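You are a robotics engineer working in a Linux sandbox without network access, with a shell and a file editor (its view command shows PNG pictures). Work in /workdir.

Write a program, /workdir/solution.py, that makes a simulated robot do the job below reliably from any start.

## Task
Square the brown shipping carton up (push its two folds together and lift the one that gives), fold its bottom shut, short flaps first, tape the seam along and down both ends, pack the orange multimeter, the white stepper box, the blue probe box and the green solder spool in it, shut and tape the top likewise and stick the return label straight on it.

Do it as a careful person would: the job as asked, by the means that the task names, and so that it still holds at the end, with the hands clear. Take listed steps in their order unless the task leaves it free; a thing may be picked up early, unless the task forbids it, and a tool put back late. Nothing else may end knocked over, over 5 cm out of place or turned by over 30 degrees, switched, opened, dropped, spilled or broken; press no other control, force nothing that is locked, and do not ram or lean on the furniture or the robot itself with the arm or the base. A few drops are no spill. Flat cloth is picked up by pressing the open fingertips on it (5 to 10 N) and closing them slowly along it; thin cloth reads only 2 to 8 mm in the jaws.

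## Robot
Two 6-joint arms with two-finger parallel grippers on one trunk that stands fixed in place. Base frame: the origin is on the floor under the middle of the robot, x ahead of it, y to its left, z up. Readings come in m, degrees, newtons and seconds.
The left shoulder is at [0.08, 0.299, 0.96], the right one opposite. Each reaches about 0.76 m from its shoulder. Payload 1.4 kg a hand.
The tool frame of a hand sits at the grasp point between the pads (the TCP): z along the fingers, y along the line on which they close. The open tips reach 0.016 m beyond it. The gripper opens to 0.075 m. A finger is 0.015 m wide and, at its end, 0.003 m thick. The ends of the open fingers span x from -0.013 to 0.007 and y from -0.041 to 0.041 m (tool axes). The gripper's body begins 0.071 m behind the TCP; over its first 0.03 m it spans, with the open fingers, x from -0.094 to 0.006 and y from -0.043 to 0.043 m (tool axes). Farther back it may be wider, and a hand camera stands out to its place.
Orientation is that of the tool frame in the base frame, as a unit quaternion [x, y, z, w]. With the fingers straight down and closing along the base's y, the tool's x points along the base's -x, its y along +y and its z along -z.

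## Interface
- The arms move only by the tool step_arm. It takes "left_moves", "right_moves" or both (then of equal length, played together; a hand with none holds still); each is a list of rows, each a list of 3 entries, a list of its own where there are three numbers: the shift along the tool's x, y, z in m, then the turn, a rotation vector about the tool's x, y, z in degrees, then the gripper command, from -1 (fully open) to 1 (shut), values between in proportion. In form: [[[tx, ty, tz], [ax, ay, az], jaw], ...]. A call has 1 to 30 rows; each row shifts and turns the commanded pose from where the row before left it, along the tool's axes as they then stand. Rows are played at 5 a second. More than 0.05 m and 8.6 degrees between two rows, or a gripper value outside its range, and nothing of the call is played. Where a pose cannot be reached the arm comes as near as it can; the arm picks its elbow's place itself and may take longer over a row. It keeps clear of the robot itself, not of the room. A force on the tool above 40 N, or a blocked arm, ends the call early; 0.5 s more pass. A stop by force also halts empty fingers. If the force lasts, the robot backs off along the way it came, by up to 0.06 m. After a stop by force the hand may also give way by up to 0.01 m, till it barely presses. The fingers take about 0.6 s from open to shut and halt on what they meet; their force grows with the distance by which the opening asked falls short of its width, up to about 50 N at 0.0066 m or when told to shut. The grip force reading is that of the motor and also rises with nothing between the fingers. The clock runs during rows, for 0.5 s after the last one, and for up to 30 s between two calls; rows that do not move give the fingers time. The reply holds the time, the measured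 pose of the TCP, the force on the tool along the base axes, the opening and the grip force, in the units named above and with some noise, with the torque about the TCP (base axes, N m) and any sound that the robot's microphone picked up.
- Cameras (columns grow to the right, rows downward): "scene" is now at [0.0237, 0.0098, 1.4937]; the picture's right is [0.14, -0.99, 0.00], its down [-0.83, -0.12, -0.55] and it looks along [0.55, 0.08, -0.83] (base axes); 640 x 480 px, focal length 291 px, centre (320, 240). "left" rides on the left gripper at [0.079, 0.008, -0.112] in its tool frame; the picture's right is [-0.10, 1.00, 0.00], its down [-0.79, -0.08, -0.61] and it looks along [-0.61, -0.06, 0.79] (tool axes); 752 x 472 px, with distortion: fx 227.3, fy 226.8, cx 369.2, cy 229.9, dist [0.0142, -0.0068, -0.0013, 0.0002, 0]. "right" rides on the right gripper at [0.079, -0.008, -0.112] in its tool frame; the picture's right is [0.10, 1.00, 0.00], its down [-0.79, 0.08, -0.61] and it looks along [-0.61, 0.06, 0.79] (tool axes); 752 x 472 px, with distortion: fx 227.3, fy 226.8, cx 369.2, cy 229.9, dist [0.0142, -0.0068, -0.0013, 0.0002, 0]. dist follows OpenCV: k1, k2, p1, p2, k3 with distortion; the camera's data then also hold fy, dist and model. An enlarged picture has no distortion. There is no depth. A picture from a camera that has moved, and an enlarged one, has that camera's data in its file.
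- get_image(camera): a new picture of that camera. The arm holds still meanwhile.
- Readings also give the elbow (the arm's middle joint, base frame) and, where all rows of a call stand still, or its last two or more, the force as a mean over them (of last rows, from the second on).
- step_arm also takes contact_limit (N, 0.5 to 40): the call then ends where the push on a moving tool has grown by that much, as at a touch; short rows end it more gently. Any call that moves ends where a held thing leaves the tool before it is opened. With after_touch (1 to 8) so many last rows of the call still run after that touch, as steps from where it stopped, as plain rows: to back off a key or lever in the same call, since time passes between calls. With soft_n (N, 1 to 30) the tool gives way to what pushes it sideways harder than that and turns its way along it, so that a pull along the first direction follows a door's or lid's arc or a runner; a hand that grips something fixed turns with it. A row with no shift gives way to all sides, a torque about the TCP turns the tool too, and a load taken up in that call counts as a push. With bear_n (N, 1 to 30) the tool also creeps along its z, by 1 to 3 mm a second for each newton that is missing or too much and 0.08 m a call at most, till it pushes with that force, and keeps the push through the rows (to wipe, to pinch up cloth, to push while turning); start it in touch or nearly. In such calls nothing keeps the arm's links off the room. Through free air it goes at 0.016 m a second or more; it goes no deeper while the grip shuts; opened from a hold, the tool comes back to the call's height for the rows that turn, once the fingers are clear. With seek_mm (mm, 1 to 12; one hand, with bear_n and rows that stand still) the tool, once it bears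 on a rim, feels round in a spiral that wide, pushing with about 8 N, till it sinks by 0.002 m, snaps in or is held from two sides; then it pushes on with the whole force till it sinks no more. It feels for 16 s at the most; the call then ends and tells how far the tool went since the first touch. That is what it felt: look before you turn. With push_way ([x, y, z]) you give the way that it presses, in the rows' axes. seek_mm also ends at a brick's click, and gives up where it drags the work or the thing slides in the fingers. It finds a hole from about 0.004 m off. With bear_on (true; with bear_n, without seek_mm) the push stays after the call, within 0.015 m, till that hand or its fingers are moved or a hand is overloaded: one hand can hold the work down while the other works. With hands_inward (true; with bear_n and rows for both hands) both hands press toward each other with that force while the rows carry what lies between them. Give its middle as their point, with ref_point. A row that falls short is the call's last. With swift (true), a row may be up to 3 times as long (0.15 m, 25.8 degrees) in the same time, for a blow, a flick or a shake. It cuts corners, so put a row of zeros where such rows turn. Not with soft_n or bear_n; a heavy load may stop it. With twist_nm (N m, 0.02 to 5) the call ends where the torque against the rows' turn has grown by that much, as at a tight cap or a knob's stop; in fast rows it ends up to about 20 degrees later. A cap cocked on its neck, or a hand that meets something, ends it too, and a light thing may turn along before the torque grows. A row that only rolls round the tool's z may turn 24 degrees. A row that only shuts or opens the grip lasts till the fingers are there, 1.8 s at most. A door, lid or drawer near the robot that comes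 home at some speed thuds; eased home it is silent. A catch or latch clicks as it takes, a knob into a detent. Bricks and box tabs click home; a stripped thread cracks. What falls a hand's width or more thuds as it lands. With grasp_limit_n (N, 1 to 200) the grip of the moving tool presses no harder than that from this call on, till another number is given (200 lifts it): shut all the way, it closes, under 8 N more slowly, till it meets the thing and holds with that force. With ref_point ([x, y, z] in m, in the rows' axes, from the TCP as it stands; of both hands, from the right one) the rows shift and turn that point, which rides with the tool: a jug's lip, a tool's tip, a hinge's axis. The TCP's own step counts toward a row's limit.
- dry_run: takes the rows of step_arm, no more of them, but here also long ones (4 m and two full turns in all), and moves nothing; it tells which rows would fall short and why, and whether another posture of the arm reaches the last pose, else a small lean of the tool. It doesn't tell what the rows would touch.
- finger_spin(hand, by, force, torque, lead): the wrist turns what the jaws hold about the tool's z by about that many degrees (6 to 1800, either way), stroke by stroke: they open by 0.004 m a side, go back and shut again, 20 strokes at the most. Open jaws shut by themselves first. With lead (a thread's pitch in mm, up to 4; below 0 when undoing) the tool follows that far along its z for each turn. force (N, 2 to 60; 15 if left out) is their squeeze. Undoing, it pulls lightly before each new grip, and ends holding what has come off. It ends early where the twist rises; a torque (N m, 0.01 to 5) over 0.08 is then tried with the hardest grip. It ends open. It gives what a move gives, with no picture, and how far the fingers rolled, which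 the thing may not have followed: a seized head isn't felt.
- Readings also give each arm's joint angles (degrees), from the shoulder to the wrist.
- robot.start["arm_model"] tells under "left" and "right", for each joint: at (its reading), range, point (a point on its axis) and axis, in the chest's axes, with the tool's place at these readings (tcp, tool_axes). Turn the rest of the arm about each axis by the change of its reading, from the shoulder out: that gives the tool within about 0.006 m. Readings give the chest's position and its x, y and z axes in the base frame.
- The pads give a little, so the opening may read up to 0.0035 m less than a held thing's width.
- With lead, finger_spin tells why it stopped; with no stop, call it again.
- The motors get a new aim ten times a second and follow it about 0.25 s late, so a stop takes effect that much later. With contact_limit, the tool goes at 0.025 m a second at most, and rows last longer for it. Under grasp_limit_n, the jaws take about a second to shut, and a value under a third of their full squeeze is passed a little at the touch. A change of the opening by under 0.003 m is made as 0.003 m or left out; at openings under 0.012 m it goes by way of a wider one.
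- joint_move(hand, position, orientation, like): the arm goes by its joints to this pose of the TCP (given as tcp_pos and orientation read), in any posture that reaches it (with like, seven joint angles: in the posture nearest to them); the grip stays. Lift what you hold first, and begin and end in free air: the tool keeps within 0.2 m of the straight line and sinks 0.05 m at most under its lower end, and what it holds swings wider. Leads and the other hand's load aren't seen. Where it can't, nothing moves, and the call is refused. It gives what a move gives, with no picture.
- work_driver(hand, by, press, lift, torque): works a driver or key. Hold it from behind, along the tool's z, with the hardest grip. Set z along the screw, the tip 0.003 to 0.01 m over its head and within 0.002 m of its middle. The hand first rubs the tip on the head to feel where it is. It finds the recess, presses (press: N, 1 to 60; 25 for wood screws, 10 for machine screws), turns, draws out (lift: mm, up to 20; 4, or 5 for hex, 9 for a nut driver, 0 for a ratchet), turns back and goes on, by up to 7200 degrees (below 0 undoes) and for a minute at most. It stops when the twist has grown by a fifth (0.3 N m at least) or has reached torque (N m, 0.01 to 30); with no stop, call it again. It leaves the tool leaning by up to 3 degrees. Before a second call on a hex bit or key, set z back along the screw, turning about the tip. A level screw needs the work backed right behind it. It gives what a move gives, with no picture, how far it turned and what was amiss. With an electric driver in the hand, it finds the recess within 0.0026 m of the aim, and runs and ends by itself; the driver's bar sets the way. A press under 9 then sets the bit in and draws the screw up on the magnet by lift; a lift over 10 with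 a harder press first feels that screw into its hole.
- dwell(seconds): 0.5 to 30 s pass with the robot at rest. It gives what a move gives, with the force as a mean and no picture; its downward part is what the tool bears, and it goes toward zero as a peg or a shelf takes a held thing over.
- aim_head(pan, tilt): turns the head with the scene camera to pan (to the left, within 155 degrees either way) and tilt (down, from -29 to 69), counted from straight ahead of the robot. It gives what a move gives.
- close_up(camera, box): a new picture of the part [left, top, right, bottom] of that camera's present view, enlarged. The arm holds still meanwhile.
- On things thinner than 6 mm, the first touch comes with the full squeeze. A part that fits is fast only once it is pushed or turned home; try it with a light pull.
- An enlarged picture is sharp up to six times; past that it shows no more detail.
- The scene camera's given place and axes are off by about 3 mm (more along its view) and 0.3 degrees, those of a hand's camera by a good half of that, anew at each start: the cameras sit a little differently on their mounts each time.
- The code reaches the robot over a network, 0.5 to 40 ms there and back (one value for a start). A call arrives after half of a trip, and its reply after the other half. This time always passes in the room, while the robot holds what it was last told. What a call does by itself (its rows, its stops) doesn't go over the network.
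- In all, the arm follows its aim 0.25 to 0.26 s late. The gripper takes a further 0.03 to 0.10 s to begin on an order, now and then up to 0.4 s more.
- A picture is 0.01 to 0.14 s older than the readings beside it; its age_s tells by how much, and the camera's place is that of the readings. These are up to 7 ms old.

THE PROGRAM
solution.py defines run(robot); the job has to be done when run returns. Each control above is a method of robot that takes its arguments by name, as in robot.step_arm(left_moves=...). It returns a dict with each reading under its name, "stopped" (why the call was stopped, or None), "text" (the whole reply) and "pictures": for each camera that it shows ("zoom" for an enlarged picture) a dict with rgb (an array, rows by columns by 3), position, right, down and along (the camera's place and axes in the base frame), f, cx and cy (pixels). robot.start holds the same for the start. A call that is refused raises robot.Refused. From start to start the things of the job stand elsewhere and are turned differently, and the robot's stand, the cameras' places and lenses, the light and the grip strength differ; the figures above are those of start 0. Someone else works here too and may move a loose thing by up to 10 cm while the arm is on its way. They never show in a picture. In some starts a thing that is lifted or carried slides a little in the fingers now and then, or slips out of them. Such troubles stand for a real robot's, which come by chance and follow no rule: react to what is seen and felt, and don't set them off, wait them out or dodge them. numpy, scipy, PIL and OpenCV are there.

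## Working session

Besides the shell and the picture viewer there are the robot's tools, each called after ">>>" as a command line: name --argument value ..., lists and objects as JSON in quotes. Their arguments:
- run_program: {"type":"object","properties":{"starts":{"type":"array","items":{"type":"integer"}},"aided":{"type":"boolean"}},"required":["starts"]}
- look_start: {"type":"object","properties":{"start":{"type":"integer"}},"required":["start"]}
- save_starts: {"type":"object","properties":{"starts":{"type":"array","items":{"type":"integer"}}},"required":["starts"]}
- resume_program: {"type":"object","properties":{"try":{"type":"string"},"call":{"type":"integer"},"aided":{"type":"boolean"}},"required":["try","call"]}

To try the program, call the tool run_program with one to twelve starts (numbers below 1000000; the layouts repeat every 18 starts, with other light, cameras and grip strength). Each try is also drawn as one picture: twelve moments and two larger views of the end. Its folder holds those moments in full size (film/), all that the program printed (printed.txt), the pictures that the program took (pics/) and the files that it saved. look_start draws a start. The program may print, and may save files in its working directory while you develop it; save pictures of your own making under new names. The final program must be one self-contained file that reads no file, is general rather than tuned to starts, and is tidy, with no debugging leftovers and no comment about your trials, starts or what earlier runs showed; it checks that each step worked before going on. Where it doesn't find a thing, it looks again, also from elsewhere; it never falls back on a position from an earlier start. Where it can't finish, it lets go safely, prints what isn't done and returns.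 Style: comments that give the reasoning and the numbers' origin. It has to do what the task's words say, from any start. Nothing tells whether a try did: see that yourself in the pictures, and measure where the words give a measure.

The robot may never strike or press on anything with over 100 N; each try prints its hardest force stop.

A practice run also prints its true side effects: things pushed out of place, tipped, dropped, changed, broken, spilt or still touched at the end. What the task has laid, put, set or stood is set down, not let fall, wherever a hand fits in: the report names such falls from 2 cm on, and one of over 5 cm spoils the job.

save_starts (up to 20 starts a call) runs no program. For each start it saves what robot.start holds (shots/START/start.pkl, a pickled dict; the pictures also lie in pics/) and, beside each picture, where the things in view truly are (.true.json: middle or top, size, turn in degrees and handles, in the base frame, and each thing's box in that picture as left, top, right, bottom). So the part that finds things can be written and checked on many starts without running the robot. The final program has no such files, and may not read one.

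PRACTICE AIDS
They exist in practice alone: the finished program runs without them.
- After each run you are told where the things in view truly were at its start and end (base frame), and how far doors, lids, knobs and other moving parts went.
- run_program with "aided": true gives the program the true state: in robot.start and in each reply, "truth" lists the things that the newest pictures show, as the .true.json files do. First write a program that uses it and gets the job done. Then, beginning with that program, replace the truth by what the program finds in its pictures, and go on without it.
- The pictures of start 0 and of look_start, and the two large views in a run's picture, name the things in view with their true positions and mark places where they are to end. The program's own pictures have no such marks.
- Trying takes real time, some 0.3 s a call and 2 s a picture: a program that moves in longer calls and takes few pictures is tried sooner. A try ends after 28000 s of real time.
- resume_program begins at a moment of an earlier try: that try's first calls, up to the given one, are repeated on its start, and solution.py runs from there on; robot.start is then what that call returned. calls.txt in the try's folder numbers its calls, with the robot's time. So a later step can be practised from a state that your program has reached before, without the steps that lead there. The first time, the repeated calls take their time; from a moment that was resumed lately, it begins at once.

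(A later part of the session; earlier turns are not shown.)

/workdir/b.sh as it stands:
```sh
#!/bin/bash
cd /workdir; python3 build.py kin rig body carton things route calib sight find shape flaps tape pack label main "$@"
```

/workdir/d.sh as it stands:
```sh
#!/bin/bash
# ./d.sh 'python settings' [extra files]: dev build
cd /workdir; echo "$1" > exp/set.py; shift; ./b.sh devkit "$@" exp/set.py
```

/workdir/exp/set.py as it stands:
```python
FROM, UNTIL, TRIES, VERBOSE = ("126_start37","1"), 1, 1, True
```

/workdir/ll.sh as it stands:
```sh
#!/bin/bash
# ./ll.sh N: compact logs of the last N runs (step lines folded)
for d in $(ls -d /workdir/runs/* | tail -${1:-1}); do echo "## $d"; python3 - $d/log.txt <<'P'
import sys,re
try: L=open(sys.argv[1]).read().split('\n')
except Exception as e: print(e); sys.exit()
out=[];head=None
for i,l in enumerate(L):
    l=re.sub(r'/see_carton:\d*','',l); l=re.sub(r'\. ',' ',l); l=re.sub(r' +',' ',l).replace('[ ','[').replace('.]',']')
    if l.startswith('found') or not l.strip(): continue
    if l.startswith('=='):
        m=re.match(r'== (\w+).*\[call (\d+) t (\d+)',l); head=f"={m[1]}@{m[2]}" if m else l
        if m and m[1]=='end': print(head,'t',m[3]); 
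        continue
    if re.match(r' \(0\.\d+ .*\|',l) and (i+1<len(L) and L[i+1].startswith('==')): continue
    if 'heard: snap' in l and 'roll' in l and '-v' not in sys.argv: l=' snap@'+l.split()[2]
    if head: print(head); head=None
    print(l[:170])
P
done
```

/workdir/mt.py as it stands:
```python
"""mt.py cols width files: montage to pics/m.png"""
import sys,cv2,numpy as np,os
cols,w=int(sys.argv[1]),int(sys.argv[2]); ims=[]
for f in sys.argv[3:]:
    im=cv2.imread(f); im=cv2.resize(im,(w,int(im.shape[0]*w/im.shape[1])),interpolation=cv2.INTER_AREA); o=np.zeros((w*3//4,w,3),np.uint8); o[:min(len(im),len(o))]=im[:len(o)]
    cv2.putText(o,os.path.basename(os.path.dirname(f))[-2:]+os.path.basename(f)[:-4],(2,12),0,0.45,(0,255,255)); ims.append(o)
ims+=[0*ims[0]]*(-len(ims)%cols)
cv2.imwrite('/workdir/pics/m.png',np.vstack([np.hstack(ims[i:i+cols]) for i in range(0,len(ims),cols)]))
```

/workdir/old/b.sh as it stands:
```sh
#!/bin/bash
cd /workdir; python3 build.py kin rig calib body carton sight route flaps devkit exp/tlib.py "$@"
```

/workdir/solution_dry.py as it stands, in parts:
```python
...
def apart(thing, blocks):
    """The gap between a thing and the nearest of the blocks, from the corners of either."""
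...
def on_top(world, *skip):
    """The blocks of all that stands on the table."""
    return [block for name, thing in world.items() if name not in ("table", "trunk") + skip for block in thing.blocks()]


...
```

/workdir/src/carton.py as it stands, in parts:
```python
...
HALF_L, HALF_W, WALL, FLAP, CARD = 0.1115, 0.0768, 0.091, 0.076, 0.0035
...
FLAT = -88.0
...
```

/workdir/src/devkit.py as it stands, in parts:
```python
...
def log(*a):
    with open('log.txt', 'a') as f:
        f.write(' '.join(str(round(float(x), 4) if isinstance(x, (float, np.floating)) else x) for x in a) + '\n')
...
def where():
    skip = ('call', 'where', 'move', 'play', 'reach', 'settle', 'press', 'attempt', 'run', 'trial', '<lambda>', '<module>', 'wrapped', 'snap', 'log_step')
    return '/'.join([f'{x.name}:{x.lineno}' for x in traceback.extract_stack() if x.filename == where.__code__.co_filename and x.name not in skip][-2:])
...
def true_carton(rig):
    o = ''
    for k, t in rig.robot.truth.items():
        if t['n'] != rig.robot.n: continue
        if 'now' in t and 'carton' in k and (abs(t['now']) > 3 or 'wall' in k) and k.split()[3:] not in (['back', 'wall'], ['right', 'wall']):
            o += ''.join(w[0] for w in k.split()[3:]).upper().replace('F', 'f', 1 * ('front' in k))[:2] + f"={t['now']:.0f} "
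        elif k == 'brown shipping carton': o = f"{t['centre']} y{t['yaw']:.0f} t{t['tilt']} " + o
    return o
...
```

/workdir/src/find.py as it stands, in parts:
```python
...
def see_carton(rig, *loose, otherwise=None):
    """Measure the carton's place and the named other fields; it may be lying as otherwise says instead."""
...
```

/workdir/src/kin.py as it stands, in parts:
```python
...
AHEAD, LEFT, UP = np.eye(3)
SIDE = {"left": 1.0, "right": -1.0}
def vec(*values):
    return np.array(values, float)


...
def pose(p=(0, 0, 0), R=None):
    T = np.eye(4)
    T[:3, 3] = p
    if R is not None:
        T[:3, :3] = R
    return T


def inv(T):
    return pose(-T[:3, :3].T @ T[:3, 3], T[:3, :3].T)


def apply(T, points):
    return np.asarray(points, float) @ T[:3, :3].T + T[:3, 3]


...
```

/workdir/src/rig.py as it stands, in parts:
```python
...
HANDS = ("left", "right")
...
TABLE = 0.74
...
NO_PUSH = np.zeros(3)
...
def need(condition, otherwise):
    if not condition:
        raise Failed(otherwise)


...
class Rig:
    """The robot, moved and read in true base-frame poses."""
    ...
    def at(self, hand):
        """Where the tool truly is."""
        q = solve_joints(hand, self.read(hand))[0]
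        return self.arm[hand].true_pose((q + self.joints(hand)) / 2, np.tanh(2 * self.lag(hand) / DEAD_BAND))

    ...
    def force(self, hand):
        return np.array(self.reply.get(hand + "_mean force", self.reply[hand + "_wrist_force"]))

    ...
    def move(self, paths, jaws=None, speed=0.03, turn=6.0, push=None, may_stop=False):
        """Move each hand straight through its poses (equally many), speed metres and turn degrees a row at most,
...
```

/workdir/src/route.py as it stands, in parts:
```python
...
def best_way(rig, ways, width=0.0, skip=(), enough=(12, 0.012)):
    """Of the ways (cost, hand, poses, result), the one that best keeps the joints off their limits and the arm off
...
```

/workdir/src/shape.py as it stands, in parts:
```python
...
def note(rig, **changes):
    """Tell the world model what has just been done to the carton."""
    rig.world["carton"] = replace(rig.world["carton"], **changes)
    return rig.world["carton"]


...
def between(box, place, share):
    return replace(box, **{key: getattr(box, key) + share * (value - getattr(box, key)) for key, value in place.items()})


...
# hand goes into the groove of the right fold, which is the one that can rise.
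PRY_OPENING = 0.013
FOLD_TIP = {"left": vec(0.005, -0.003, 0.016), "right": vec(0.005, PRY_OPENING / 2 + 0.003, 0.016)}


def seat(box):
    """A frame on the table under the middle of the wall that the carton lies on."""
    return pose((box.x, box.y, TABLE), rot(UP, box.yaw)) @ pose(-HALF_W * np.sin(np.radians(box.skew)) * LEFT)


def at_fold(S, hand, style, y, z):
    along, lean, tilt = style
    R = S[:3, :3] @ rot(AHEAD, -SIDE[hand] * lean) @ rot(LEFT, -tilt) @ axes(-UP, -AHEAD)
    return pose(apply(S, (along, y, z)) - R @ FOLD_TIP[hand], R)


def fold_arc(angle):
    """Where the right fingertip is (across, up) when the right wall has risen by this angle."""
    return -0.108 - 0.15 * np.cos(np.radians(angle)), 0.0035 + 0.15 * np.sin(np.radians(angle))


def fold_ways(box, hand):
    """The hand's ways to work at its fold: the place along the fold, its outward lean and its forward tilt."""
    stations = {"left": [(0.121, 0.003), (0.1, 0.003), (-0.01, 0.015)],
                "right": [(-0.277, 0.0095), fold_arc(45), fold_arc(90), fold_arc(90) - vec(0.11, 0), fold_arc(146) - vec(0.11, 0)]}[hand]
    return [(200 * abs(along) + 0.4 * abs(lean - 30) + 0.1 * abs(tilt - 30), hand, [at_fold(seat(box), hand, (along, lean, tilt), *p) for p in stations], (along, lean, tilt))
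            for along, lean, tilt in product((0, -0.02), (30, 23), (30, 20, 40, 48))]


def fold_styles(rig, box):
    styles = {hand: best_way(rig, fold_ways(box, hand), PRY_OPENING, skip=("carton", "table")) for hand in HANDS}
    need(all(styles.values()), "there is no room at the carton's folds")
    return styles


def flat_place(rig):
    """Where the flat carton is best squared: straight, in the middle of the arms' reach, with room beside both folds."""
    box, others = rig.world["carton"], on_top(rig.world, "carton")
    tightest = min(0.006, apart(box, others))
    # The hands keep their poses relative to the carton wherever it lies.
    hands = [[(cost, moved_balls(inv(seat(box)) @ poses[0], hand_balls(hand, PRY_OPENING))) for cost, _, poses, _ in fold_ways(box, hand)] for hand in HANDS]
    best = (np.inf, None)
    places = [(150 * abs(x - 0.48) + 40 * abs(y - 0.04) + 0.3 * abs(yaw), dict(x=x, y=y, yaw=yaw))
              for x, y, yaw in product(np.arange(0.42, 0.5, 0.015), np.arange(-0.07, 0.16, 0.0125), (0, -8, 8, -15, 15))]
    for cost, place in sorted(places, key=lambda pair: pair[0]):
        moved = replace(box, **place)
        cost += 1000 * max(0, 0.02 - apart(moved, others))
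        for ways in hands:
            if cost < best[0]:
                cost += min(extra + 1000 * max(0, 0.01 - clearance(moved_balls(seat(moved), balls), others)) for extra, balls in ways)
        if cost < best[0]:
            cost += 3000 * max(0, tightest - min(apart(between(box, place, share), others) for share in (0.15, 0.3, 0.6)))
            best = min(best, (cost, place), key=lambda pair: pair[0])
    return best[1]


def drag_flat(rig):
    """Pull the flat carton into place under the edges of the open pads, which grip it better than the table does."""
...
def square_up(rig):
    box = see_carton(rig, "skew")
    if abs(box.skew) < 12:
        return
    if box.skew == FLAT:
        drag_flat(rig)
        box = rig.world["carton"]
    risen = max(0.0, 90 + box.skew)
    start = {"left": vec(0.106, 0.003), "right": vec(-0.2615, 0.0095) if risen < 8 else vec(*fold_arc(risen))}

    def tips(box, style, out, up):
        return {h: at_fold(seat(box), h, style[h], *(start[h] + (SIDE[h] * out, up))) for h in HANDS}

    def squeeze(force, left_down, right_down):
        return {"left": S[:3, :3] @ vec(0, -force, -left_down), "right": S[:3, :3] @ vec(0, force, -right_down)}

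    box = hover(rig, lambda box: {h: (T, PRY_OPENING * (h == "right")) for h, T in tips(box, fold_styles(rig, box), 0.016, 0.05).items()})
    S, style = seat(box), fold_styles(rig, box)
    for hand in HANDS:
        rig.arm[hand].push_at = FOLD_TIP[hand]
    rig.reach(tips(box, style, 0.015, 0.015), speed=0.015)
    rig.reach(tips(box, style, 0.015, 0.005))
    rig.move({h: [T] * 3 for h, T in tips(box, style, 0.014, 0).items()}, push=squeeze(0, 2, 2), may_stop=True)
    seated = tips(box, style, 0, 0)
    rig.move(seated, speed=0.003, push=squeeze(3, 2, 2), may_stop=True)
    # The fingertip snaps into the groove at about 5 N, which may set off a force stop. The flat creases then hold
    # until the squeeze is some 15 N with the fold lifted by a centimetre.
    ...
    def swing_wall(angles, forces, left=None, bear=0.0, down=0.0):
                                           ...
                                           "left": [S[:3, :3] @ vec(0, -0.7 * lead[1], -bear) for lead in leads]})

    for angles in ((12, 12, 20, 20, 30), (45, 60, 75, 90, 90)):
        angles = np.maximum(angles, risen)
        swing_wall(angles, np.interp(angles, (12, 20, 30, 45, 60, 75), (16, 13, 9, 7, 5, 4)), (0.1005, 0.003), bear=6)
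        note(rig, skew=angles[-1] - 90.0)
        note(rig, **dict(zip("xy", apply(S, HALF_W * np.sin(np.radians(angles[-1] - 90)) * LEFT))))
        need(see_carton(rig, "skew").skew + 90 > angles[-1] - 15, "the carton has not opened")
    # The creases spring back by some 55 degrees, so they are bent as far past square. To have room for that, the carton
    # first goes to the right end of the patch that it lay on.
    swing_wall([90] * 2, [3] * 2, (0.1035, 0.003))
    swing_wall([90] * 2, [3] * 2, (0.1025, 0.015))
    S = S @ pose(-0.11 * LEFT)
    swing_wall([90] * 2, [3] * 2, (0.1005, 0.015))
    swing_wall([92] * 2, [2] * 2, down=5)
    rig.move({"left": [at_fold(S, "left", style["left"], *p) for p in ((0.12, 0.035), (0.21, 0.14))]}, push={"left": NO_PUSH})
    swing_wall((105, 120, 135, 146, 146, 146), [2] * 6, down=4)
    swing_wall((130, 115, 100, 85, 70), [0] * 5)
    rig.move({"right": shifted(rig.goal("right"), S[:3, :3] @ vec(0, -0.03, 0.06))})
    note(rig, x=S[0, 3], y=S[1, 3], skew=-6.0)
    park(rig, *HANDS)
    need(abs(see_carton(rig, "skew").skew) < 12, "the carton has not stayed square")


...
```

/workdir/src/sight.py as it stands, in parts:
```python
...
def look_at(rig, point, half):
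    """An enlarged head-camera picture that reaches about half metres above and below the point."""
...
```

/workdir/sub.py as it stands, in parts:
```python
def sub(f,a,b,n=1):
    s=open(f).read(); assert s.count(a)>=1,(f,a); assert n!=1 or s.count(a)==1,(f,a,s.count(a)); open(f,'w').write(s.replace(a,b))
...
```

```bash
cd /workdir && cat src/rig.py src/carton.py
```

```text
from kin import *

HANDS = ("left", "right")
OPEN, SHUT = -1.0, 1.0
MAX_OPENING = 0.075
TABLE = 0.74

# Joint friction leaves each motor this many degrees short of its command; the gears' play loses a little more.
DEAD_BAND = vec(0.5, 1.5, 1.0, 1.35, 0.9, 0.8)
SAG = vec(0, -0.25, -0.2, 0, 0, 0)
STIFFNESS = np.radians(vec(80, 80, 80, 10, 10, 10))  # N m per degree
PLAY = vec(0.2, 0.07, 0.03, 0.05, 0.08, 0.06)
TIP = vec(0, 0, 0.016)
NO_PUSH = np.zeros(3)


def jaw_for(width):
    return float(np.clip(1 - 2 * width / MAX_OPENING, -1, 1))


class Failed(Exception):
    """A step that cannot be finished."""


def need(condition, otherwise):
    if not condition:
        raise Failed(otherwise)


class Camera:
    """A picture with its pinhole model (the lens distortion is taken out)."""

    def __init__(self, picture):
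        self.rgb = np.ascontiguousarray(picture["rgb"])
        self.K = np.array([[picture["f"], 0, picture["cx"] - 0.5], [0, picture.get("fy", picture["f"]), picture["cy"] - 0.5], [0, 0, 1.0]])
        if picture.get("dist") is not None and np.any(picture["dist"]):
            self.rgb = cv2.undistort(self.rgb, self.K, np.asarray(picture["dist"], float))
        R = np.column_stack([picture["right"], picture["down"], picture["along"]])
        self.T = pose(picture["position"], Rotation.from_matrix(R).as_matrix())

    def project(self, points):
        c = apply(inv(self.T), points) @ self.K.T
        return c[..., :2] / np.maximum(c[..., 2:], 1e-6)

    def own_rays(self, pixels):
        pixels = np.asarray(pixels, float)
        rays = np.concatenate([pixels, np.ones(pixels.shape[:-1] + (1,))], -1) @ np.linalg.inv(self.K).T
        return rays / np.linalg.norm(rays, axis=-1, keepdims=True)

    def rays(self, pixels):
        return self.own_rays(pixels) @ self.T[:3, :3].T

    def on_plane(self, pixels, point, normal=UP):
        rays = self.rays(pixels)
        return self.T[:3, 3] + rays * (((np.asarray(point) - self.T[:3, 3]) @ normal) / (rays @ normal))[..., None]

    def at_height(self, pixels, z):
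        return self.on_plane(pixels, (0, 0, z))


def small_pose(x):
    """A pose from a shift (m) and a rotation vector (degrees)."""
    return pose(x[:3], Rotation.from_rotvec(np.radians(x[3:6])).as_matrix())


class Arm:
    """One arm: its errors (found by calibrate) and what it was last told."""

    def __init__(self, hand, aim):
        self.hand = hand
        self.zero, self.base, self.mount = np.zeros(6), np.zeros(3), np.eye(4)
        self.aim, self.goal, self.jaw, self.adrift = aim, aim, OPEN, False
        self.heading, self.trim = np.zeros(6), np.zeros(6)
        self.push, self.push_at, self.weight_at, self.bend = NO_PUSH, TIP, TIP, np.zeros(6)
        self.empty()

    def empty(self):
        self.held, self.grasp, self.load, self.weight = None, None, np.zeros((0, 4)), 0.0

    def hold(self, name, blocks, grasp):
        """Note a carried thing: its blocks, and the tool's pose, both in the thing's own frame."""
        self.held, self.grasp, self.load = name, grasp, np.vstack([block.balls(grasp) for block in blocks])

    def true_pose(self, q, heading):
        return pose(self.base) @ links(self.hand, q + self.zero - PLAY * heading)[-1]

    def joints_for(self, T):
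        return solve_joints(self.hand, pose(-self.base) @ T)[0] - self.zero

    def margin(self, T):
        """Degrees that the tightest joint has to spare at this true pose."""
        q, spare = solve_joints(self.hand, pose(-self.base) @ T)
        q = q - self.zero
        return min(spare + 6, np.min(q - JOINT_LOW), np.min(JOINT_HIGH - q))

    def eased(self, T):
        """The pose itself if it is in reach, or else pitched about the fingertips by as little as will do."""
        if self.margin(T) > 0:
            return T
        tip = apply(T, TIP)
        across = np.cross(UP, tip - vec(YAW_AXIS_X, SIDE[self.hand] * YAW_AXIS_Y, 0))
        pitched = (pose(tip, rot(across, angle)) @ pose(-tip) @ T for angle in sorted(range(-40, 41), key=abs))
        return next((P for P in pitched if self.margin(P) > 0), T)

    def command_for(self, T, push):
        """The pose to command so that the tool comes to rest at T: each joint is led by its dead band."""
        T = self.eased(T)
        q = self.joints_for(T)
        change = q - self.joints_for(self.goal)
        self.heading = np.clip(self.heading + change / 0.15, -1, 1)
        self.trim = self.trim * np.exp(-np.abs(change).max() / 30)
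        self.goal, self.push = T, push
        torque = joint_torques(self.hand, q, self.push_at, self.push) + joint_torques(self.hand, q, self.weight_at, self.weight * UP)
        self.bend = torque / STIFFNESS
        q = q + (DEAD_BAND + PLAY) * self.heading + SAG + self.bend + self.trim
        return links(self.hand, np.clip(q, JOINT_LOW + 0.5, JOINT_HIGH - 0.5))[-1]


class Rig:
    """The robot, moved and read in true base-frame poses."""

    def __init__(self, robot):
        self.robot, self.reply = robot, robot.start
        self.arm = {h: Arm(h, self.read(h)) for h in HANDS}
        self.head_mount, self.offset = np.eye(4), np.zeros(3)
        self.world, self.heard = {}, ""
        self.gun_home = self.carried = self.label_side = None

    def read(self, hand):
        return pose(self.reply[hand + "_tcp_pos"], Rotation.from_quat(self.reply[hand + "_orientation"]).as_matrix())

    def joints(self, hand):
        return np.array(self.reply[hand + "_joint angles"])[[0, 1, 3, 4, 5, 6]]

    def lag(self, hand):
        return solve_joints(hand, self.arm[hand].aim)[0] - self.joints(hand)

    def at(self, hand):
        """Where the tool truly is."""
        q = solve_joints(hand, self.read(hand))[0]
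        return self.arm[hand].true_pose((q + self.joints(hand)) / 2, np.tanh(2 * self.lag(hand) / DEAD_BAND))

    def goal(self, hand):
        return self.arm[hand].goal

    def miss(self, hand):
        """How far the point that does the pushing is from where it should be."""
        return apply(self.at(hand), self.arm[hand].push_at) - apply(self.goal(hand), self.arm[hand].push_at)

    def force(self, hand):
        return np.array(self.reply.get(hand + "_mean force", self.reply[hand + "_wrist_force"]))

    def width(self, hand):
        return self.reply[hand + "_width"]

    def sounds(self):
        """What was heard during the moves since this was last asked."""
        heard, self.heard = self.heard, ""
        return heard

    def is_free(self, hand):
        """It neither pinches nor presses anything."""
        arm = self.arm[hand]
        return not arm.push.any() and (arm.held or arm.jaw < SHUT or self.width(hand) < 0.001)

    def move(self, paths, jaws=None, speed=0.03, turn=6.0, push=None, may_stop=False):
        """Move each hand straight through its poses (equally many), speed metres and turn degrees a row at most,
        while the force that it exerts changes to push."""
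        paths = {h: [p] if np.ndim(p) == 2 else list(p) for h, p in paths.items()}
        for h, jaw in (jaws or {}).items():
            self.arm[h].jaw = jaw
        fine, shares = self.subdivide({h: [self.goal(h)] + paths[h] for h in paths}, speed, turn)
        aims = {}
        for h in paths:
            arm, count = self.arm[h], len(paths[h])
            wanted = np.asarray((push or {}).get(h, arm.push), float)
            pushes = np.linspace(arm.push, wanted, count + 1) if wanted.ndim == 1 else np.vstack([arm.push, wanted])
            pushes = np.column_stack([np.interp(shares, range(count + 1), part) for part in pushes.T])
            aims[h] = [arm.aim] + [arm.command_for(T, force) for T, force in zip(fine[h], pushes)]
        rows = self.subdivide(aims, 0.049, 8.4)[0]
        while any(rows.values()):
            if not self.play(rows):
                need(may_stop, self.reply["stopped"])
                return False
        return True

    def play(self, rows):
        """Take one call's worth of poses off the lists and send them. Tells whether the call ran to its end."""
        moves, back_in_reach = {h + "_moves": [] for h in rows}, []
        for _ in range(min(30, *map(len, rows.values()))):
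            for h, poses in rows.items():
                arm = self.arm[h]
                step, arm.aim = inv(arm.aim) @ poses[0], poses.pop(0)
                moves[h + "_moves"].append([step[:3, 3].tolist(), rotvec(step[:3, :3]).tolist(), arm.jaw])
                # At the very end of its reach the arm may fall short by a little without saying so.
                if solve_joints(h, arm.aim)[1] < 0:
                    arm.adrift = True
                elif arm.adrift and not arm.push.any():
                    back_in_reach.append(h)
            if back_in_reach:
                break
        self.reply = self.robot.step_arm(**moves)
        self.heard += self.reply["text"].partition("heard:")[2].partition("\n")[0]
        stopped, text = self.reply["stopped"], self.reply["text"]
        for h in rows:
            if stopped:
                self.restart(h)
            elif h in back_in_reach or h + " hand out of reach" in text:
                self.go_to_aim(h)
        return not stopped

    @staticmethod
    def subdivide(paths, speed, turn):
        fine, shares = {h: [] for h in paths}, []
        for k in range(1, len(next(iter(paths.values())))):
            gaps = [inv(path[k - 1]) @ path[k] for path in paths.values()]
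            count = max(max(np.linalg.norm(g[:3, 3]) / speed, np.linalg.norm(rotvec(g[:3, :3])) / turn) for g in gaps)
            count = max(1, int(np.ceil(count - 1e-6)))
            for h, path in paths.items():
                fine[h] += [blend(path[k - 1], path[k], (i + 1) / count) for i in range(count)]
            shares += [k - 1 + (i + 1) / count for i in range(count)]
        return fine, shares

    def restart(self, hand):
        """After a stop the robot goes on from where the tool stands."""
        arm = self.arm[hand]
        arm.aim, arm.adrift = self.read(hand), False
        arm.goal, arm.heading, arm.trim, arm.push = self.at(hand), np.zeros(6), np.zeros(6), np.zeros(3)

    def reach(self, paths, jaws=None, within=0.0015, **options):
        """Move as above, ease to a halt, and trim the commands until the tools stand at their goals."""
        paths = {h: [self.goal(h)] + ([p] if np.ndim(p) == 2 else list(p)) for h, p in paths.items()}
        length = max(max(np.linalg.norm(p[-1][:3, 3] - p[-2][:3, 3]) for p in paths.values()), 1e-6)
        ease = [1 - left / length for left in (0.025, 0.01, 0.003) if left < 0.8 * length] + [1, 1]
        self.move({h: p[1:-1] + [blend(p[-2], p[-1], s) for s in ease] for h, p in paths.items()}, jaws, **options)
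        self.settle(*paths, within=within)

    def settle(self, *hands, within=0.0015, tries=3):
        for _ in range(tries):
            off = [h for h in hands if np.linalg.norm(self.at(h)[:3, 3] - self.goal(h)[:3, 3]) > within]
            if not off:
                break
            for h in off:
                arm = self.arm[h]
                miss = arm.joints_for(arm.goal) - arm.joints_for(self.at(h))
                # A joint that has to go on gets its miss added; one that has to turn back first crosses its dead band.
                lag, far = self.lag(h) - SAG - arm.bend, np.abs(miss) > 0.1
                onward = lag * np.sign(miss) > 0.6 * DEAD_BAND
                change = np.where(far, np.where(onward, miss, miss + 0.9 * DEAD_BAND * np.sign(miss) - lag), 0)
                heading = np.where(far, np.sign(miss), arm.heading)
                arm.trim = np.clip(arm.trim + change - (DEAD_BAND + PLAY) * (heading - arm.heading), -3, 3)
                arm.heading = heading
            self.move({h: [self.goal(h)] * 3 for h in off})

    def swing(self, hand, T):
        """A long way through free air, by the joints."""
        arm = self.arm[hand]
        arm.trim = np.zeros(6)
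        arm.aim = arm.command_for(T, np.zeros(3))
        self.go_to_aim(hand)

    def go_to_aim(self, hand):
        """Rows are relative, so one that falls short spoils all later ones until the pose is given outright."""
        aim = self.arm[hand].aim
        self.arm[hand].adrift = solve_joints(hand, aim)[1] < 0
        try:
            self.reply = self.robot.joint_move(hand=hand, position=aim[:3, 3].tolist(), orientation=Rotation.from_matrix(aim[:3, :3]).as_quat().tolist(),
                                               like=np.insert(solve_joints(hand, aim)[0], 2, 0.0).tolist())
            trouble = self.reply["stopped"]
        except self.robot.Refused as refusal:
            trouble = str(refusal)
        if trouble:
            self.restart(hand)
            raise Failed(trouble)

    def shift_frame(self, shift):
        """Count all places from now on as this much farther along the base's axes."""
        self.offset = self.offset + shift
        for arm in self.arm.values():
            arm.base, arm.goal = arm.base + shift, pose(shift) @ arm.goal

    def press(self, pushes, rows=3, **options):
        """Stay in place and change the forces that the hands exert."""
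        return self.move({h: [self.goal(h)] * rows for h in pushes}, push=pushes, **options)

    def shut(self, hand):
        """Shut the jaws (they take up to 1.1 s) and give the width of what they hold."""
        self.move({hand: [self.goal(hand)] * 6}, {hand: SHUT})
        return self.width(hand)

    def open(self, hand, width):
        """Open the jaws; the first call may end early as the held thing leaves them."""
        for may_stop in (True, False):
            if self.move({hand: [self.goal(hand)] * 3}, {hand: jaw_for(width)}, may_stop=may_stop):
                break
        self.arm[hand].empty()

    def look(self, name, box=None):
        """A picture, or an enlarged part of it, with the camera's true pose."""
        if box is None:
            cam = Camera(self.robot.get_image(camera=name)["pictures"][name])
        else:
            cam = Camera(self.robot.close_up(camera=name, box=[int(round(v)) for v in box])["pictures"]["zoom"])
        if name == "scene":
            cam.T = pose(self.offset) @ cam.T @ self.head_mount
        else:
            cam.T = self.at(name) @ inv(self.read(name)) @ cam.T @ self.arm[name].mount
        return cam


def tool(tip, along, camera_side=(-1, 0, -1), lead=0.016):
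    """The tool pose that puts the fingertips (lead beyond the TCP) at tip, pointing along."""
    R = axes(along, camera_side)
    return pose(np.asarray(tip, float) - lead * R[:, 2], R)
from body import *

# The carton, measured to the middle of its card: half length, half width, wall height, flap length, card thickness.
HALF_L, HALF_W, WALL, FLAP, CARD = 0.1115, 0.0768, 0.091, 0.076, 0.0035
# The short flaps hinge one card lower than the long ones.
SHORT_DROP = 0.004
# The skew of the flat carton, whose walls lie on each other.
FLAT = -88.0
# Each wall and its flap are named by where they stand; this is the way out of the carton there.
OUT = {"far": AHEAD, "near": -AHEAD, "left": LEFT, "right": -LEFT}


@dataclass
class Carton:
    """The carton as a tube that may shear. Its frame T lies in the middle of the rim that is being worked on, with y
    along the seam and z out of that end: upwards, or towards the robot while it lies on its near wall."""
    x: float
    y: float
    yaw: float
    skew: float = 0.0  # degrees from square; below 0 the far wall stands to the right of the near one
    lying: bool = False
    under: float = 0.0  # the flaps of the other end; a flap is at 0 in line with its wall and at 90 when shut
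    far: float = 0.0
    near: float = 0.0
    left: float = 0.0
    right: float = 0.0
    colour, turns = "card", 180

    @property
    def T(self):
        if self.lying:
            height = CARD / 2 + HALF_W * np.cos(np.radians(self.skew))
            return pose((self.x, self.y, TABLE + height), rot(UP, self.yaw) @ rot(LEFT, -90)) @ pose(WALL / 2 * UP)
        return pose((self.x, self.y, TABLE + WALL + (CARD / 2 if self.under else FLAP)), rot(UP, self.yaw))

    def way(self, x=0.0, y=0.0, z=0.0):
        return self.T[:3, :3] @ vec(x, y, z)

    def flap(self, name, angle=0.0):
        """A frame in the middle of the hinge with z along the flap, in the carton's own axes where the flap is upright."""
        shear, out = rot(UP, self.skew), OUT[name]
        hinge = pose(HALF_W * shear @ out) if out[0] else pose(HALF_L * out - SHORT_DROP * UP, shear)
        return self.T @ hinge @ pose(R=rot(np.cross(out, UP), angle))

    def on_flap(self, name, angle, r, off=0.0, along=0.0):
        """The point r from the hinge, off the flap's middle plane outwards, and along the hinge from its middle."""
        return apply(self.flap(name, angle), r * UP + off * OUT[name] + along * np.abs(np.cross(UP, OUT[name])))

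    def blocks(self):
        blocks = []
        for name, out in OUT.items():
            flat = vec(CARD, 2 * HALF_L, 0) if out[0] else vec(2 * HALF_W, CARD, 0)
            drop, slots = (0.0, -0.009 * LEFT) if out[0] else (SHORT_DROP, -0.009 * AHEAD)
            lower_hinge = self.flap(name) @ pose((2 * drop - WALL) * UP, rot(np.cross(out, UP), 180 - self.under))
            blocks += [Block(name + " wall", self.flap(name) @ pose((drop - WALL / 2) * UP), flat + (WALL - 2 * drop) * UP),
                       Block(name + " flap", self.flap(name, getattr(self, name)) @ pose(FLAP / 2 * UP), flat + slots + FLAP * UP),
                       Block(name + " lower flap", lower_hinge @ pose(FLAP / 2 * UP), flat + slots + FLAP * UP)]
        return blocks

    def marks(self):
        return [(block, 1) for block in self.blocks()]


def leaning(frame, tip, toward_y, toward_x=0.0, roll=0.0, own=TIP):
    """A hand over tip (a base-frame point) with its jaws along the frame's x and its camera towards y, then rolled and leant."""
    R = frame[:3, :3] @ rot(LEFT, toward_x) @ rot(AHEAD, -toward_y) @ axes(-UP, LEFT) @ rot(UP, roll)
    return pose(np.asarray(tip, float) - R @ own, R)
```

```bash
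cd /workdir && cat sub.py && python3 - <<'E'
from sub import *
f='src/shape.py'
sub(f,'''def fold_ways(box, hand):
    """The hand's ways to work at its fold: the place along the fold, its outward lean and its forward tilt."""
    stations = {"left": [(0.121, 0.003), (0.1, 0.003), (-0.01, 0.015)],
                "right": [(-0.277, 0.0095), fold_arc(45), fold_arc(90), fold_arc(90) - vec(0.11, 0), fold_arc(146) - vec(0.11, 0)]}[hand]
''','''def fold_start(box, hand):
    """Where the fingertip meets its fold (across, up)."""
    return vec(0.106, 0.003) if hand == "left" else vec(-0.2615, 0.0095) if box.skew == FLAT else fold_arc(90 + box.skew)


def room_to_make(rig, box):
    """The creases spring back by some 55 degrees, so they are bent as far past square. To have room for that, the
    carton first goes this far to the right, to the end of the patch that it lay on."""
    x, y, _ = apply(seat(box), HALF_W * np.sin(np.radians(56)) * LEFT)
    return 0.0 if box.skew != FLAT and apart(replace(box, x=x, y=y, skew=56.0), on_top(rig.world, "carton")) > 0.01 else 0.11


def fold_ways(rig, box, hand):
    """The hand's ways to work at its fold: the place along the fold, its outward lean and its forward tilt."""
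    shift = vec(room_to_make(rig, box), 0)
    stations = [fold_start(box, hand) + (0.015 * SIDE[hand], 0)] + {
        "left": [vec(0.1, 0.003), vec(0.1, 0.015) - shift],
        "right": [fold_arc(max(45, 90 + box.skew)), fold_arc(90), fold_arc(90) - shift, fold_arc(146) - shift]}[hand]
''')
sub(f,"return -0.108 - 0.15 * np.cos(np.radians(angle)), 0.0035 + 0.15 * np.sin(np.radians(angle))","return vec(-0.108 - 0.15 * np.cos(np.radians(angle)), 0.0035 + 0.15 * np.sin(np.radians(angle)))")
sub(f,"best_way(rig, fold_ways(box, hand), PRY","best_way(rig, fold_ways(rig, box, hand), PRY")
sub(f,"in fold_ways(box, hand)] for hand in HANDS]","in fold_ways(rig, box, hand)] for hand in HANDS]")
sub(f,'''    if abs(box.skew) < 12:
        return
    if box.skew == FLAT:
        drag_flat(rig)
        box = rig.world["carton"]
    risen = max(0.0, 90 + box.skew)
    start = {"left": vec(0.106, 0.003), "right": vec(-0.2615, 0.0095) if risen < 8 else vec(*fold_arc(risen))}

    def tips(box, style, out, up):
        return {h: at_fold(seat(box), h, style[h], *(start[h] + (SIDE[h] * out, up))) for h in HANDS}
''','''    if abs(box.skew) < SQUARE_ENOUGH:
        return
    if box.skew == FLAT:
        drag_flat(rig)

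    def tips(box, style, out, up):
        return {h: at_fold(seat(box), h, style[h], *(fold_start(box, h) + (SIDE[h] * out, up))) for h in HANDS}
''')
sub(f,"    S, style = seat(box), fold_styles(rig, box)\n","    S, style, risen = seat(box), fold_styles(rig, box), 90 + box.skew\n")
between(f,"    # The creases spring back by some 55 degrees, so they are bent as far past square. To have room for that, the carton\n    # first goes","    note(rig, x=S[0, 3], y=S[1, 3], skew=-6.0)",'''    swing_wall([90] * 2, [3] * 2, (0.1035, 0.003))
    swing_wall([90] * 2, [3] * 2, (0.1025, 0.015))
    S = S @ pose(-room_to_make(rig, box) * LEFT)
    swing_wall([90] * 2, [3] * 2, (0.1005, 0.015))
    swing_wall([92] * 2, [2] * 2, down=5)
    rig.move({"left": [at_fold(S, "left", style["left"], *p) for p in ((0.12, 0.035), (0.21, 0.14))]}, push={"left": NO_PUSH})
    swing_wall((105, 120, 135, 146, 146, 146), [2] * 6, down=6)
    swing_wall((130, 115, 100), [0] * 3)
    # From about square on the fingertip rises off the fold, so that it does not draw the wall back with it.
    rig.move({"right": [at_fold(S, "right", style["right"], *(fold_arc(angle) + (0, lift))) for angle, lift in ((88, 0.008), (75, 0.025), (70, 0.07))]}, speed=0.008)
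''')
sub(f,'need(abs(see_carton(rig, "skew").skew) < 12, "the carton has not stayed square")','need(abs(see_carton(rig, "skew").skew) < SQUARE_ENOUGH, "the carton has not stayed square")')
sub(f,'PRY_OPENING = 0.013\n','PRY_OPENING = 0.013\nSQUARE_ENOUGH = 22  # degrees of skew that the short flaps take out as they are folded in\n')
E
sed -n '/^def square_up/,/^def raising/p' src/shape.py | tail -32
```

```text
def sub(f,a,b,n=1):
    s=open(f).read(); assert s.count(a)>=1,(f,a); assert n!=1 or s.count(a)==1,(f,a,s.count(a)); open(f,'w').write(s.replace(a,b))
def between(f,a,b,new):
    s=open(f).read(); i=s.index(a); j=s.index(b,i) if b else len(s); open(f,'w').write(s[:i]+new+s[j:])

    def swing_wall(angles, forces, left=None, bear=0.0, down=0.0):
        # The push leads from the rising fold to the anchored one, so that the carton is neither lifted nor dragged.
        leads = [force * unit((0, 0.22 + 0.15 * np.cos(a), -0.15 * np.sin(a))) for a, force in zip(np.radians(angles), forces)]
        paths = {"right": [at_fold(S, "right", style["right"], *fold_arc(a)) for a in angles]}
        if left is not None:
            paths["left"] = [at_fold(S, "left", style["left"], *left)] * len(angles)
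        rig.move(paths, speed=0.008, push={"right": [S[:3, :3] @ lead - down * UP for lead in leads],
                                           "left": [S[:3, :3] @ vec(0, -0.7 * lead[1], -bear) for lead in leads]})

    for angles in ((12, 12, 20, 20, 30), (45, 60, 75, 90, 90)):
        angles = np.maximum(angles, risen)
        swing_wall(angles, np.interp(angles, (12, 20, 30, 45, 60, 75), (16, 13, 9, 7, 5, 4)), (0.1005, 0.003), bear=6)
        note(rig, skew=angles[-1] - 90.0)
        note(rig, **dict(zip("xy", apply(S, HALF_W * np.sin(np.radians(angles[-1] - 90)) * LEFT))))
        need(see_carton(rig, "skew").skew + 90 > angles[-1] - 15, "the carton has not opened")
    swing_wall([90] * 2, [3] * 2, (0.1035, 0.003))
    swing_wall([90] * 2, [3] * 2, (0.1025, 0.015))
    S = S @ pose(-room_to_make(rig, box) * LEFT)
    swing_wall([90] * 2, [3] * 2, (0.1005, 0.015))
    swing_wall([92] * 2, [2] * 2, down=5)
    rig.move({"left": [at_fold(S, "left", style["left"], *p) for p in ((0.12, 0.035), (0.21, 0.14))]}, push={"left": NO_PUSH})
    swing_wall((105, 120, 135, 146, 146, 146), [2] * 6, down=6)
    swing_wall((130, 115, 100), [0] * 3)
    # From about square on the fingertip rises off the fold, so that it does not draw the wall back with it.
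    rig.move({"right": [at_fold(S, "right", style["right"], *(fold_arc(angle) + (0, lift))) for angle, lift in ((88, 0.008), (75, 0.025), (70, 0.07))]}, speed=0.008)
    note(rig, x=S[0, 3], y=S[1, 3], skew=-6.0)
    park(rig, *HANDS)
    need(abs(see_carton(rig, "skew").skew) < SQUARE_ENOUGH, "the carton has not stayed square")


def raising(box, place, hand, lean, pitch):
```

```bash
cd /workdir && cat > exp/one.py <<'E'
_mv = Rig.move
def mv(self, paths, *a, **k):
    ok = _mv(self, paths, *a, **k)
    w = where()
    if ('square_up' in w or 'swing_wall' in w) and not any(n in w for n in ('travel', 'drag', 'hover')) and not any(x.name == 'settle' for x in traceback.extract_stack()):
        if not SEAT: SEAT.append(seat(self.world['carton']))
        S = SEAT[0]; R = S[:3, :3].T
        if self.at('right')[2, 3] > TABLE + 0.06:
            look_at(self, S[:3, 3] + (0, -0.08, 0.05), 0.2)
            log('  ', w.split('/')[0][-4:], self.robot.n, *[f"{h[0]}:{(1000*apply(inv(S) @ self.at(h), FOLD_TIP[h])).round(0)} F{(R@self.force(h)).round(0)}" for h in paths], true_carton(self))
    return ok
SEAT = []
Rig.move = mv
E
./d.sh 'FROM, UNTIL, TRIES, VERBOSE = ("126_start37","1"), 1, 2, False; SQUARE_ENOUGH = 0.5' exp/one.py; grep "== 1 " runs/126_start37/log.txt
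```

```text
== 1 square the carton up [call 113 t 154]
```

>>> resume_program --try "126_start37" --call 113 --aided true

```text
start 37: the program ran to its end; ended at 365 s after 110 calls; force stops 0; side effects: none; picture: runs/133_start37/film.png
truly, at the start (base frame, m): brown shipping carton middle [0.403, 0.024, 0.742], turned -80.0 degrees; orange multimeter middle [0.353, 0.219, 0.755], turned 94.0 degrees; brown shipping carton inside top [0.364, 0.017, 0.818], turned -80.0 degrees; white stepper box middle [0.348, 0.369, 0.759], turned 26.0 degrees; blue probe box middle [0.476, 0.38, 0.752], turned -136.0 degrees; green solder spool middle [0.486, -0.5, 0.754], turned -4.0 degrees; return label middle [0.49, 0.26, 0.815], turned -101.0 degrees; white sleeve middle [0.349, 0.564, 0.762], turned 90.0 degrees; white sleeve middle [0.349, 0.538, 0.762], turned 90.0 degrees; white sleeve middle [0.349, 0.512, 0.762], turned 90.0 degrees; red thumb nut middle [0.308, 0.634, 0.746], turned -90.0 degrees; white sleeve middle [0.349, 0.486, 0.762], turned 90.0 degrees; ball castor middle [0.394, 0.525, 0.765], turned -90.0 degrees; red thumb nut middle [0.359, 0.634, 0.746], turned -90.0 degrees; red thumb nut middle [0.308, 0.69, 0.746], turned -90.0 degrees; red thumb nut middle [0.359, 0.69, 0.746], turned -90.0 degrees
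truly, at the end (base frame, m): brown shipping carton middle [0.459, -0.018, 0.742], turned -90.0 degrees; orange multimeter middle [0.353, 0.219, 0.755], turned 94.0 degrees; brown shipping carton inside top [0.42, -0.019, 0.818], turned -90.0 degrees; white stepper box middle [0.348, 0.369, 0.759], turned 26.0 degrees; blue probe box middle [0.476, 0.38, 0.752], turned -136.0 degrees; green solder spool middle [0.486, -0.5, 0.754], turned -4.0 degrees; return label middle [0.49, 0.26, 0.815], turned -101.0 degrees; white sleeve middle [0.349, 0.564, 0.762], turned 90.0 degrees; white sleeve middle [0.349, 0.538, 0.762], turned 90.0 degrees; white sleeve middle [0.349, 0.512, 0.762], turned 90.0 degrees; white sleeve middle [0.349, 0.486, 0.762], turned 90.0 degrees; red thumb nut middle [0.308, 0.634, 0.746], turned -90.0 degrees; digit tube middle [0.407, -0.619, 0.778], turned -82.0 degrees; ball castor middle [0.394, 0.525, 0.765], turned -90.0 degrees; digit tube middle [0.407, -0.665, 0.778], turned -104.0 degrees; red thumb nut middle [0.359, 0.634, 0.746], turned -90.0 degrees
truly, parts that move: brown shipping carton left wall turns from 90 (shut) to 0 (open) degrees: 2 at the start, 2 to 135 on the way, 114.2 at the end; brown shipping carton left top flap turns from 90 (shut) to 0 (open) degrees: 0 at the start, 0 to 0 on the way, 0 at the end; brown shipping carton front top flap turns from 90 (shut) to 0 (open) degrees: 0 at the start, 0 to 0 on the way, 0 at the end; brown shipping carton left bottom flap turns from 90 (shut) to 0 (open) degrees: 0 at the start, 0 to 0 on the way, 0 at the end; brown shipping carton front bottom flap turns from 90 (shut) to 0 (open) degrees: 0 at the start, 0 to 1.3 on the way, 1.2 at the end; brown shipping carton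 back wall turns from 90 (shut) to 0 (open) degrees: 178 at the start, 45 to 178 on the way, 89.5 at the end; brown shipping carton back top flap turns from 90 (shut) to 0 (open) degrees: 0 at the start, 0 to 0 on the way, 0 at the end; brown shipping carton back bottom flap turns from 90 (shut) to 0 (open) degrees: 0 at the start, 0 to 0 on the way, 0 at the end
mishap: the carton has not stayed square
```

```bash
cd /workdir && ./ll.sh 1
```

```text
## /workdir/runs/133_start37
=1@113
 1492 153 r:[-24 -221 80] F[-2 -11 -3] l:[-2 122 4] F[2 3 2] [0.431, 0.015, 0.742] y-88 t0 LW=29 
 1492 156 r:[-19 -93 155] F[-5 -7 0] l:[-1 122 4] F[1 2 4] [0.433, -0.005, 0.743] y-87 t1 LW=98 
 1492 159 r:[-18 -93 155] F[-6 -5 0] l:[-1 122 5] F[4 -1 -2] [0.433, -0.005, 0.744] y-87 t1 LW=99 
 1492 161 r:[-19 -93 155] F[-4 -6 1] l:[-4 121 11] F[0 3 -7] [0.432, -0.005, 0.746] y-87 t2 LW=100 
 1492 163 r:[-20 -205 155] F[-5 1 0] l:[-5 7 10] F[-6 8 2] [0.439, -0.12, 0.746] y-87 t2 LW=100 
 1492 165 r:[-20 -203 154] F[1 -4 5] [0.438, -0.12, 0.745] y-87 t2 LW=101 
 1506 167 l:[8 113 146] F[-2 -1 -4] [0.438, -0.12, 0.742] y-87 t0 LW=101 
 1492 169 r:[-7 -75 110] F[-5 -7 15] [0.45, -0.072, 0.742] y-88 t0 LW=135 
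 1492 171 r:[-17 -181 156] F[0 3 -6] [0.441, -0.093, 0.742] y-88 t0 LW=98 
 1510 173 r:[-20 -257 217] F[1 3 -5] [0.441, -0.093, 0.742] y-88 t0 LW=86 
 >> mishap: the carton has not stayed square
 at mishap [176] l: p[0.238 0.56 1.062] miss[-2 0.3 2.4] F[0 2 -4] w0.0 r: p[0.24 -0.559 1.058] miss[-0 0.9 -2 ] F[-3 6 -6] w0.013
 [0.441, -0.093, 0.742] y-88 t0 
 1473 185 l:[8 20 17] F[1 0 4] r:[6 -226 167] F[-0 -1 4] [0.441, -0.093, 0.742] y-88 t0 LW=86 
 1474 190 l:[13 27 9] F[-1 -2 4] r:[5 -225 157] F[1 -1 4] [0.441, -0.093, 0.742] y-88 t0 LW=86 
 1475 195 l:[8 26 4] F[-6 6 10] r:[-1 -224 145] F[-0 -2 3] [0.441, -0.093, 0.742] y-88 t0 LW=86 
 1477 197 l:[7 24 4] F[-10 18 16] r:[-5 -199 146] F[9 -2 1] [0.44, -0.087, 0.742] y-88 t0 LW=90 
 1492 199 r:[-5 -183 146] F[8 -3 0] l:[6 24 5] F[3 -1 3] [0.439, -0.094, 0.742] y-88 t0 LW=99 
 1492 202 r:[-4 -178 146] F[8 -4 0] l:[7 24 5] F[2 -1 2] [0.438, -0.1, 0.744] y-88 t1 LW=104 
 1492 205 r:[-3 -178 146] F[8 -4 -0] l:[11 26 7] F[3 -2 -3] [0.439, -0.099, 0.745] y-88 t1 LW=104 
 1492 207 r:[-3 -178 146] F[7 -2 -0] l:[10 25 14] F[4 -1 -7] [0.439, -0.098, 0.747] y-88 t2 LW=105 
 1492 209 r:[-2 -179 146] F[7 -3 1] l:[5 20 13] F[-3 5 -2] [0.437, -0.107, 0.748] y-87 t2 LW=108 
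 1492 211 r:[-4 -181 140] F[5 -3 1] [0.44, -0.106, 0.747] y-87 t3 LW=108 
 1506 213 l:[22 133 149] F[0 -2 -4] [0.44, -0.105, 0.742] y-87 t0 LW=106 
 1492 215 r:[1 -60 89] F[-6 -7 15] [0.454, -0.034, 0.742] y-89 t0 LW=135 
 1492 217 r:[7 -160 151] F[1 2 -5] [0.461, -0.02, 0.742] y-89 t0 LW=115 
 1510 219 r:[5 -238 214] F[-0 2 -4] [0.461, -0.02, 0.742] y-89 t0 LW=114 
 see 222 square_up:1513 (0.434 -0.073 1.8) sk-6.0 lying f0 n0 -> (0.455 -0.015 0.6) sk0.5 lying f0 n0 | [0.459, -0.018, 0.742] y-90 t0 
=end@223 t 364
```

```bash
cd /workdir && ls runs/133_start37/s_*.png && python3 mt.py 2 640 runs/133_start37/s_0176_mishap.png runs/133_start37/s_0223_step1.png
```

```text
runs/133_start37/s_0177_mishap.png
runs/133_start37/s_0223_step1.png[ WARN:0@0.019] global loadsave.cpp:275 findDecoder imread_('runs/133_start37/s_0176_mishap.png'): can't open/read file: check file path/integrity
Traceback (most recent call last):
  File "/workdir/mt.py", line 5, in <module>
    im=cv2.imread(f); im=cv2.resize(im,(w,int(im.shape[0]*w/im.shape[1])),interpolation=cv2.INTER_AREA); o=np.zeros((w*3//4,w,3),np.uint8); o[:min(len(im),len(o))]=im[:len(o)]
                                              ^^^^^^^^
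AttributeError: 'NoneType' object has no attribute 'shape'
```

```bash
cd /workdir && python3 mt.py 2 640 runs/133_start37/s_0177_mishap.png runs/133_start37/s_0223_step1.png
```

```text
(no output)
```

View /workdir/pics/m.png

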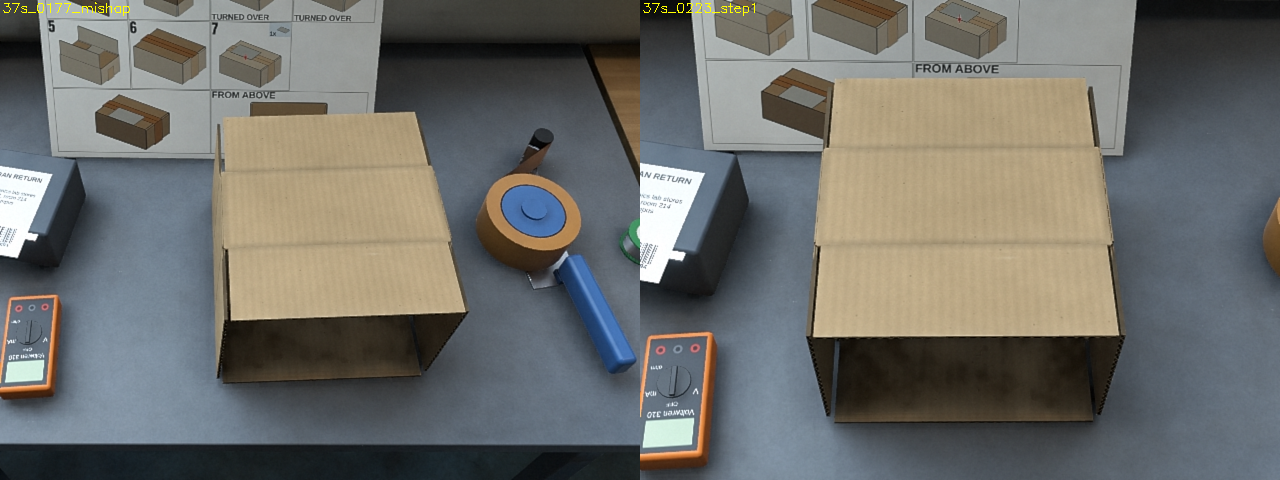

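View /workdir/runs/133_start37/film.png

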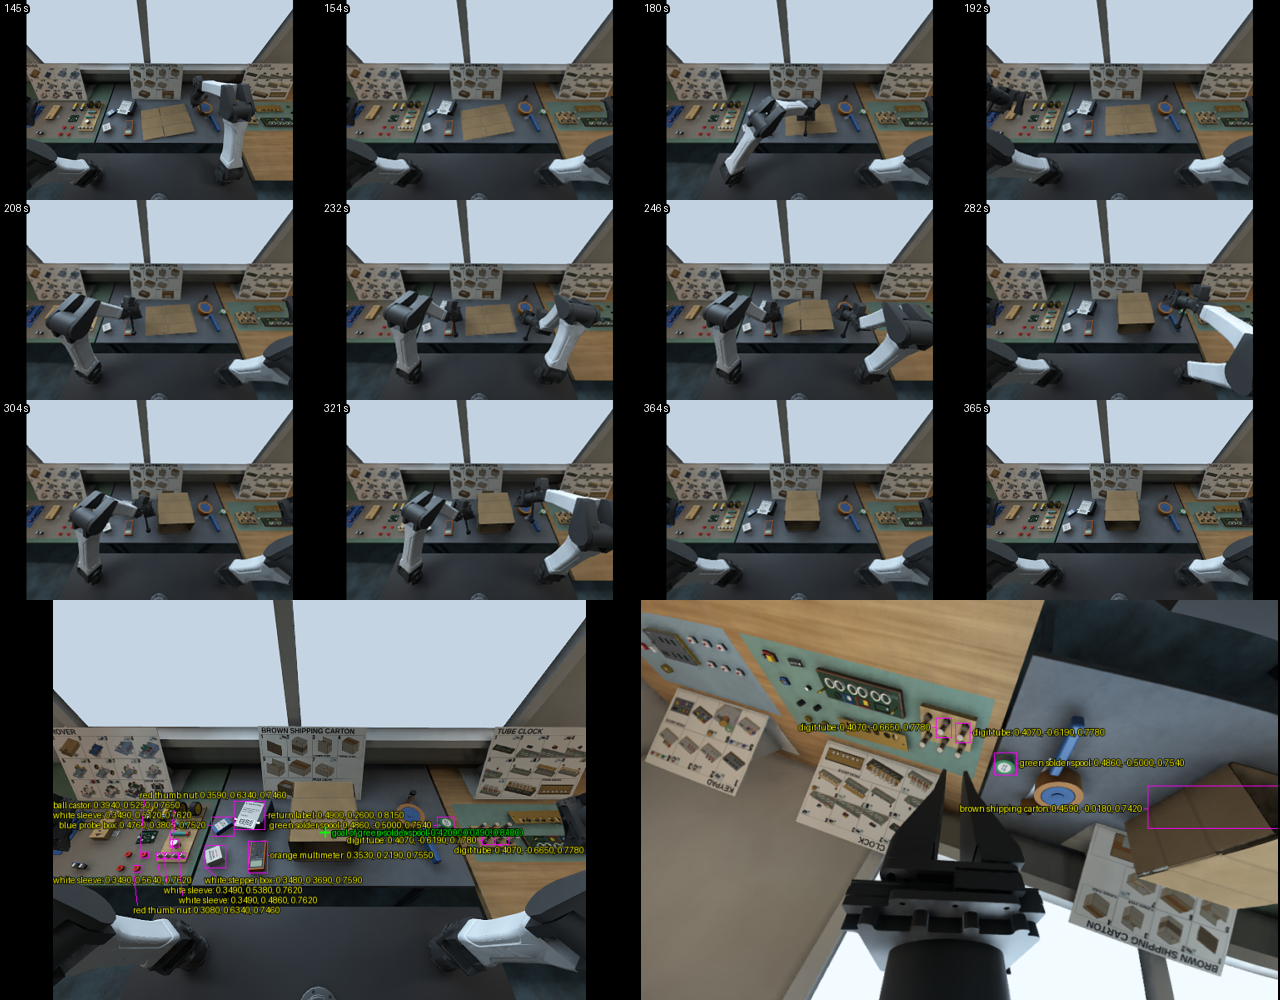

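```bash
cd /workdir && ls runs/133_start37/pics/*.png | tail -8; tail -12 runs/133_start37/calls.txt | cut -c1-150; python3 mt.py 4 400 $(ls runs/133_start37/pics/*.png | tail -8)
```

```text
runs/133_start37/pics/241_zoom.png
runs/133_start37/pics/243_zoom.png
runs/133_start37/pics/245_zoom.png
runs/133_start37/pics/248_zoom.png
runs/133_start37/pics/250_zoom.png
runs/133_start37/pics/252_zoom.png
runs/133_start37/pics/256_zoom.png
runs/133_start37/pics/257_zoom.png
212 334.6 s step_arm
213 334.6 s close_up
214 339.4 s step_arm
215 339.4 s close_up
216 343.4 s step_arm
217 343.5 s close_up
218 347.2 s step_arm
219 347.3 s close_up
220 356.1 s step_arm
221 364.2 s step_arm
222 364.3 s close_up
223 364.5 s close_up
```

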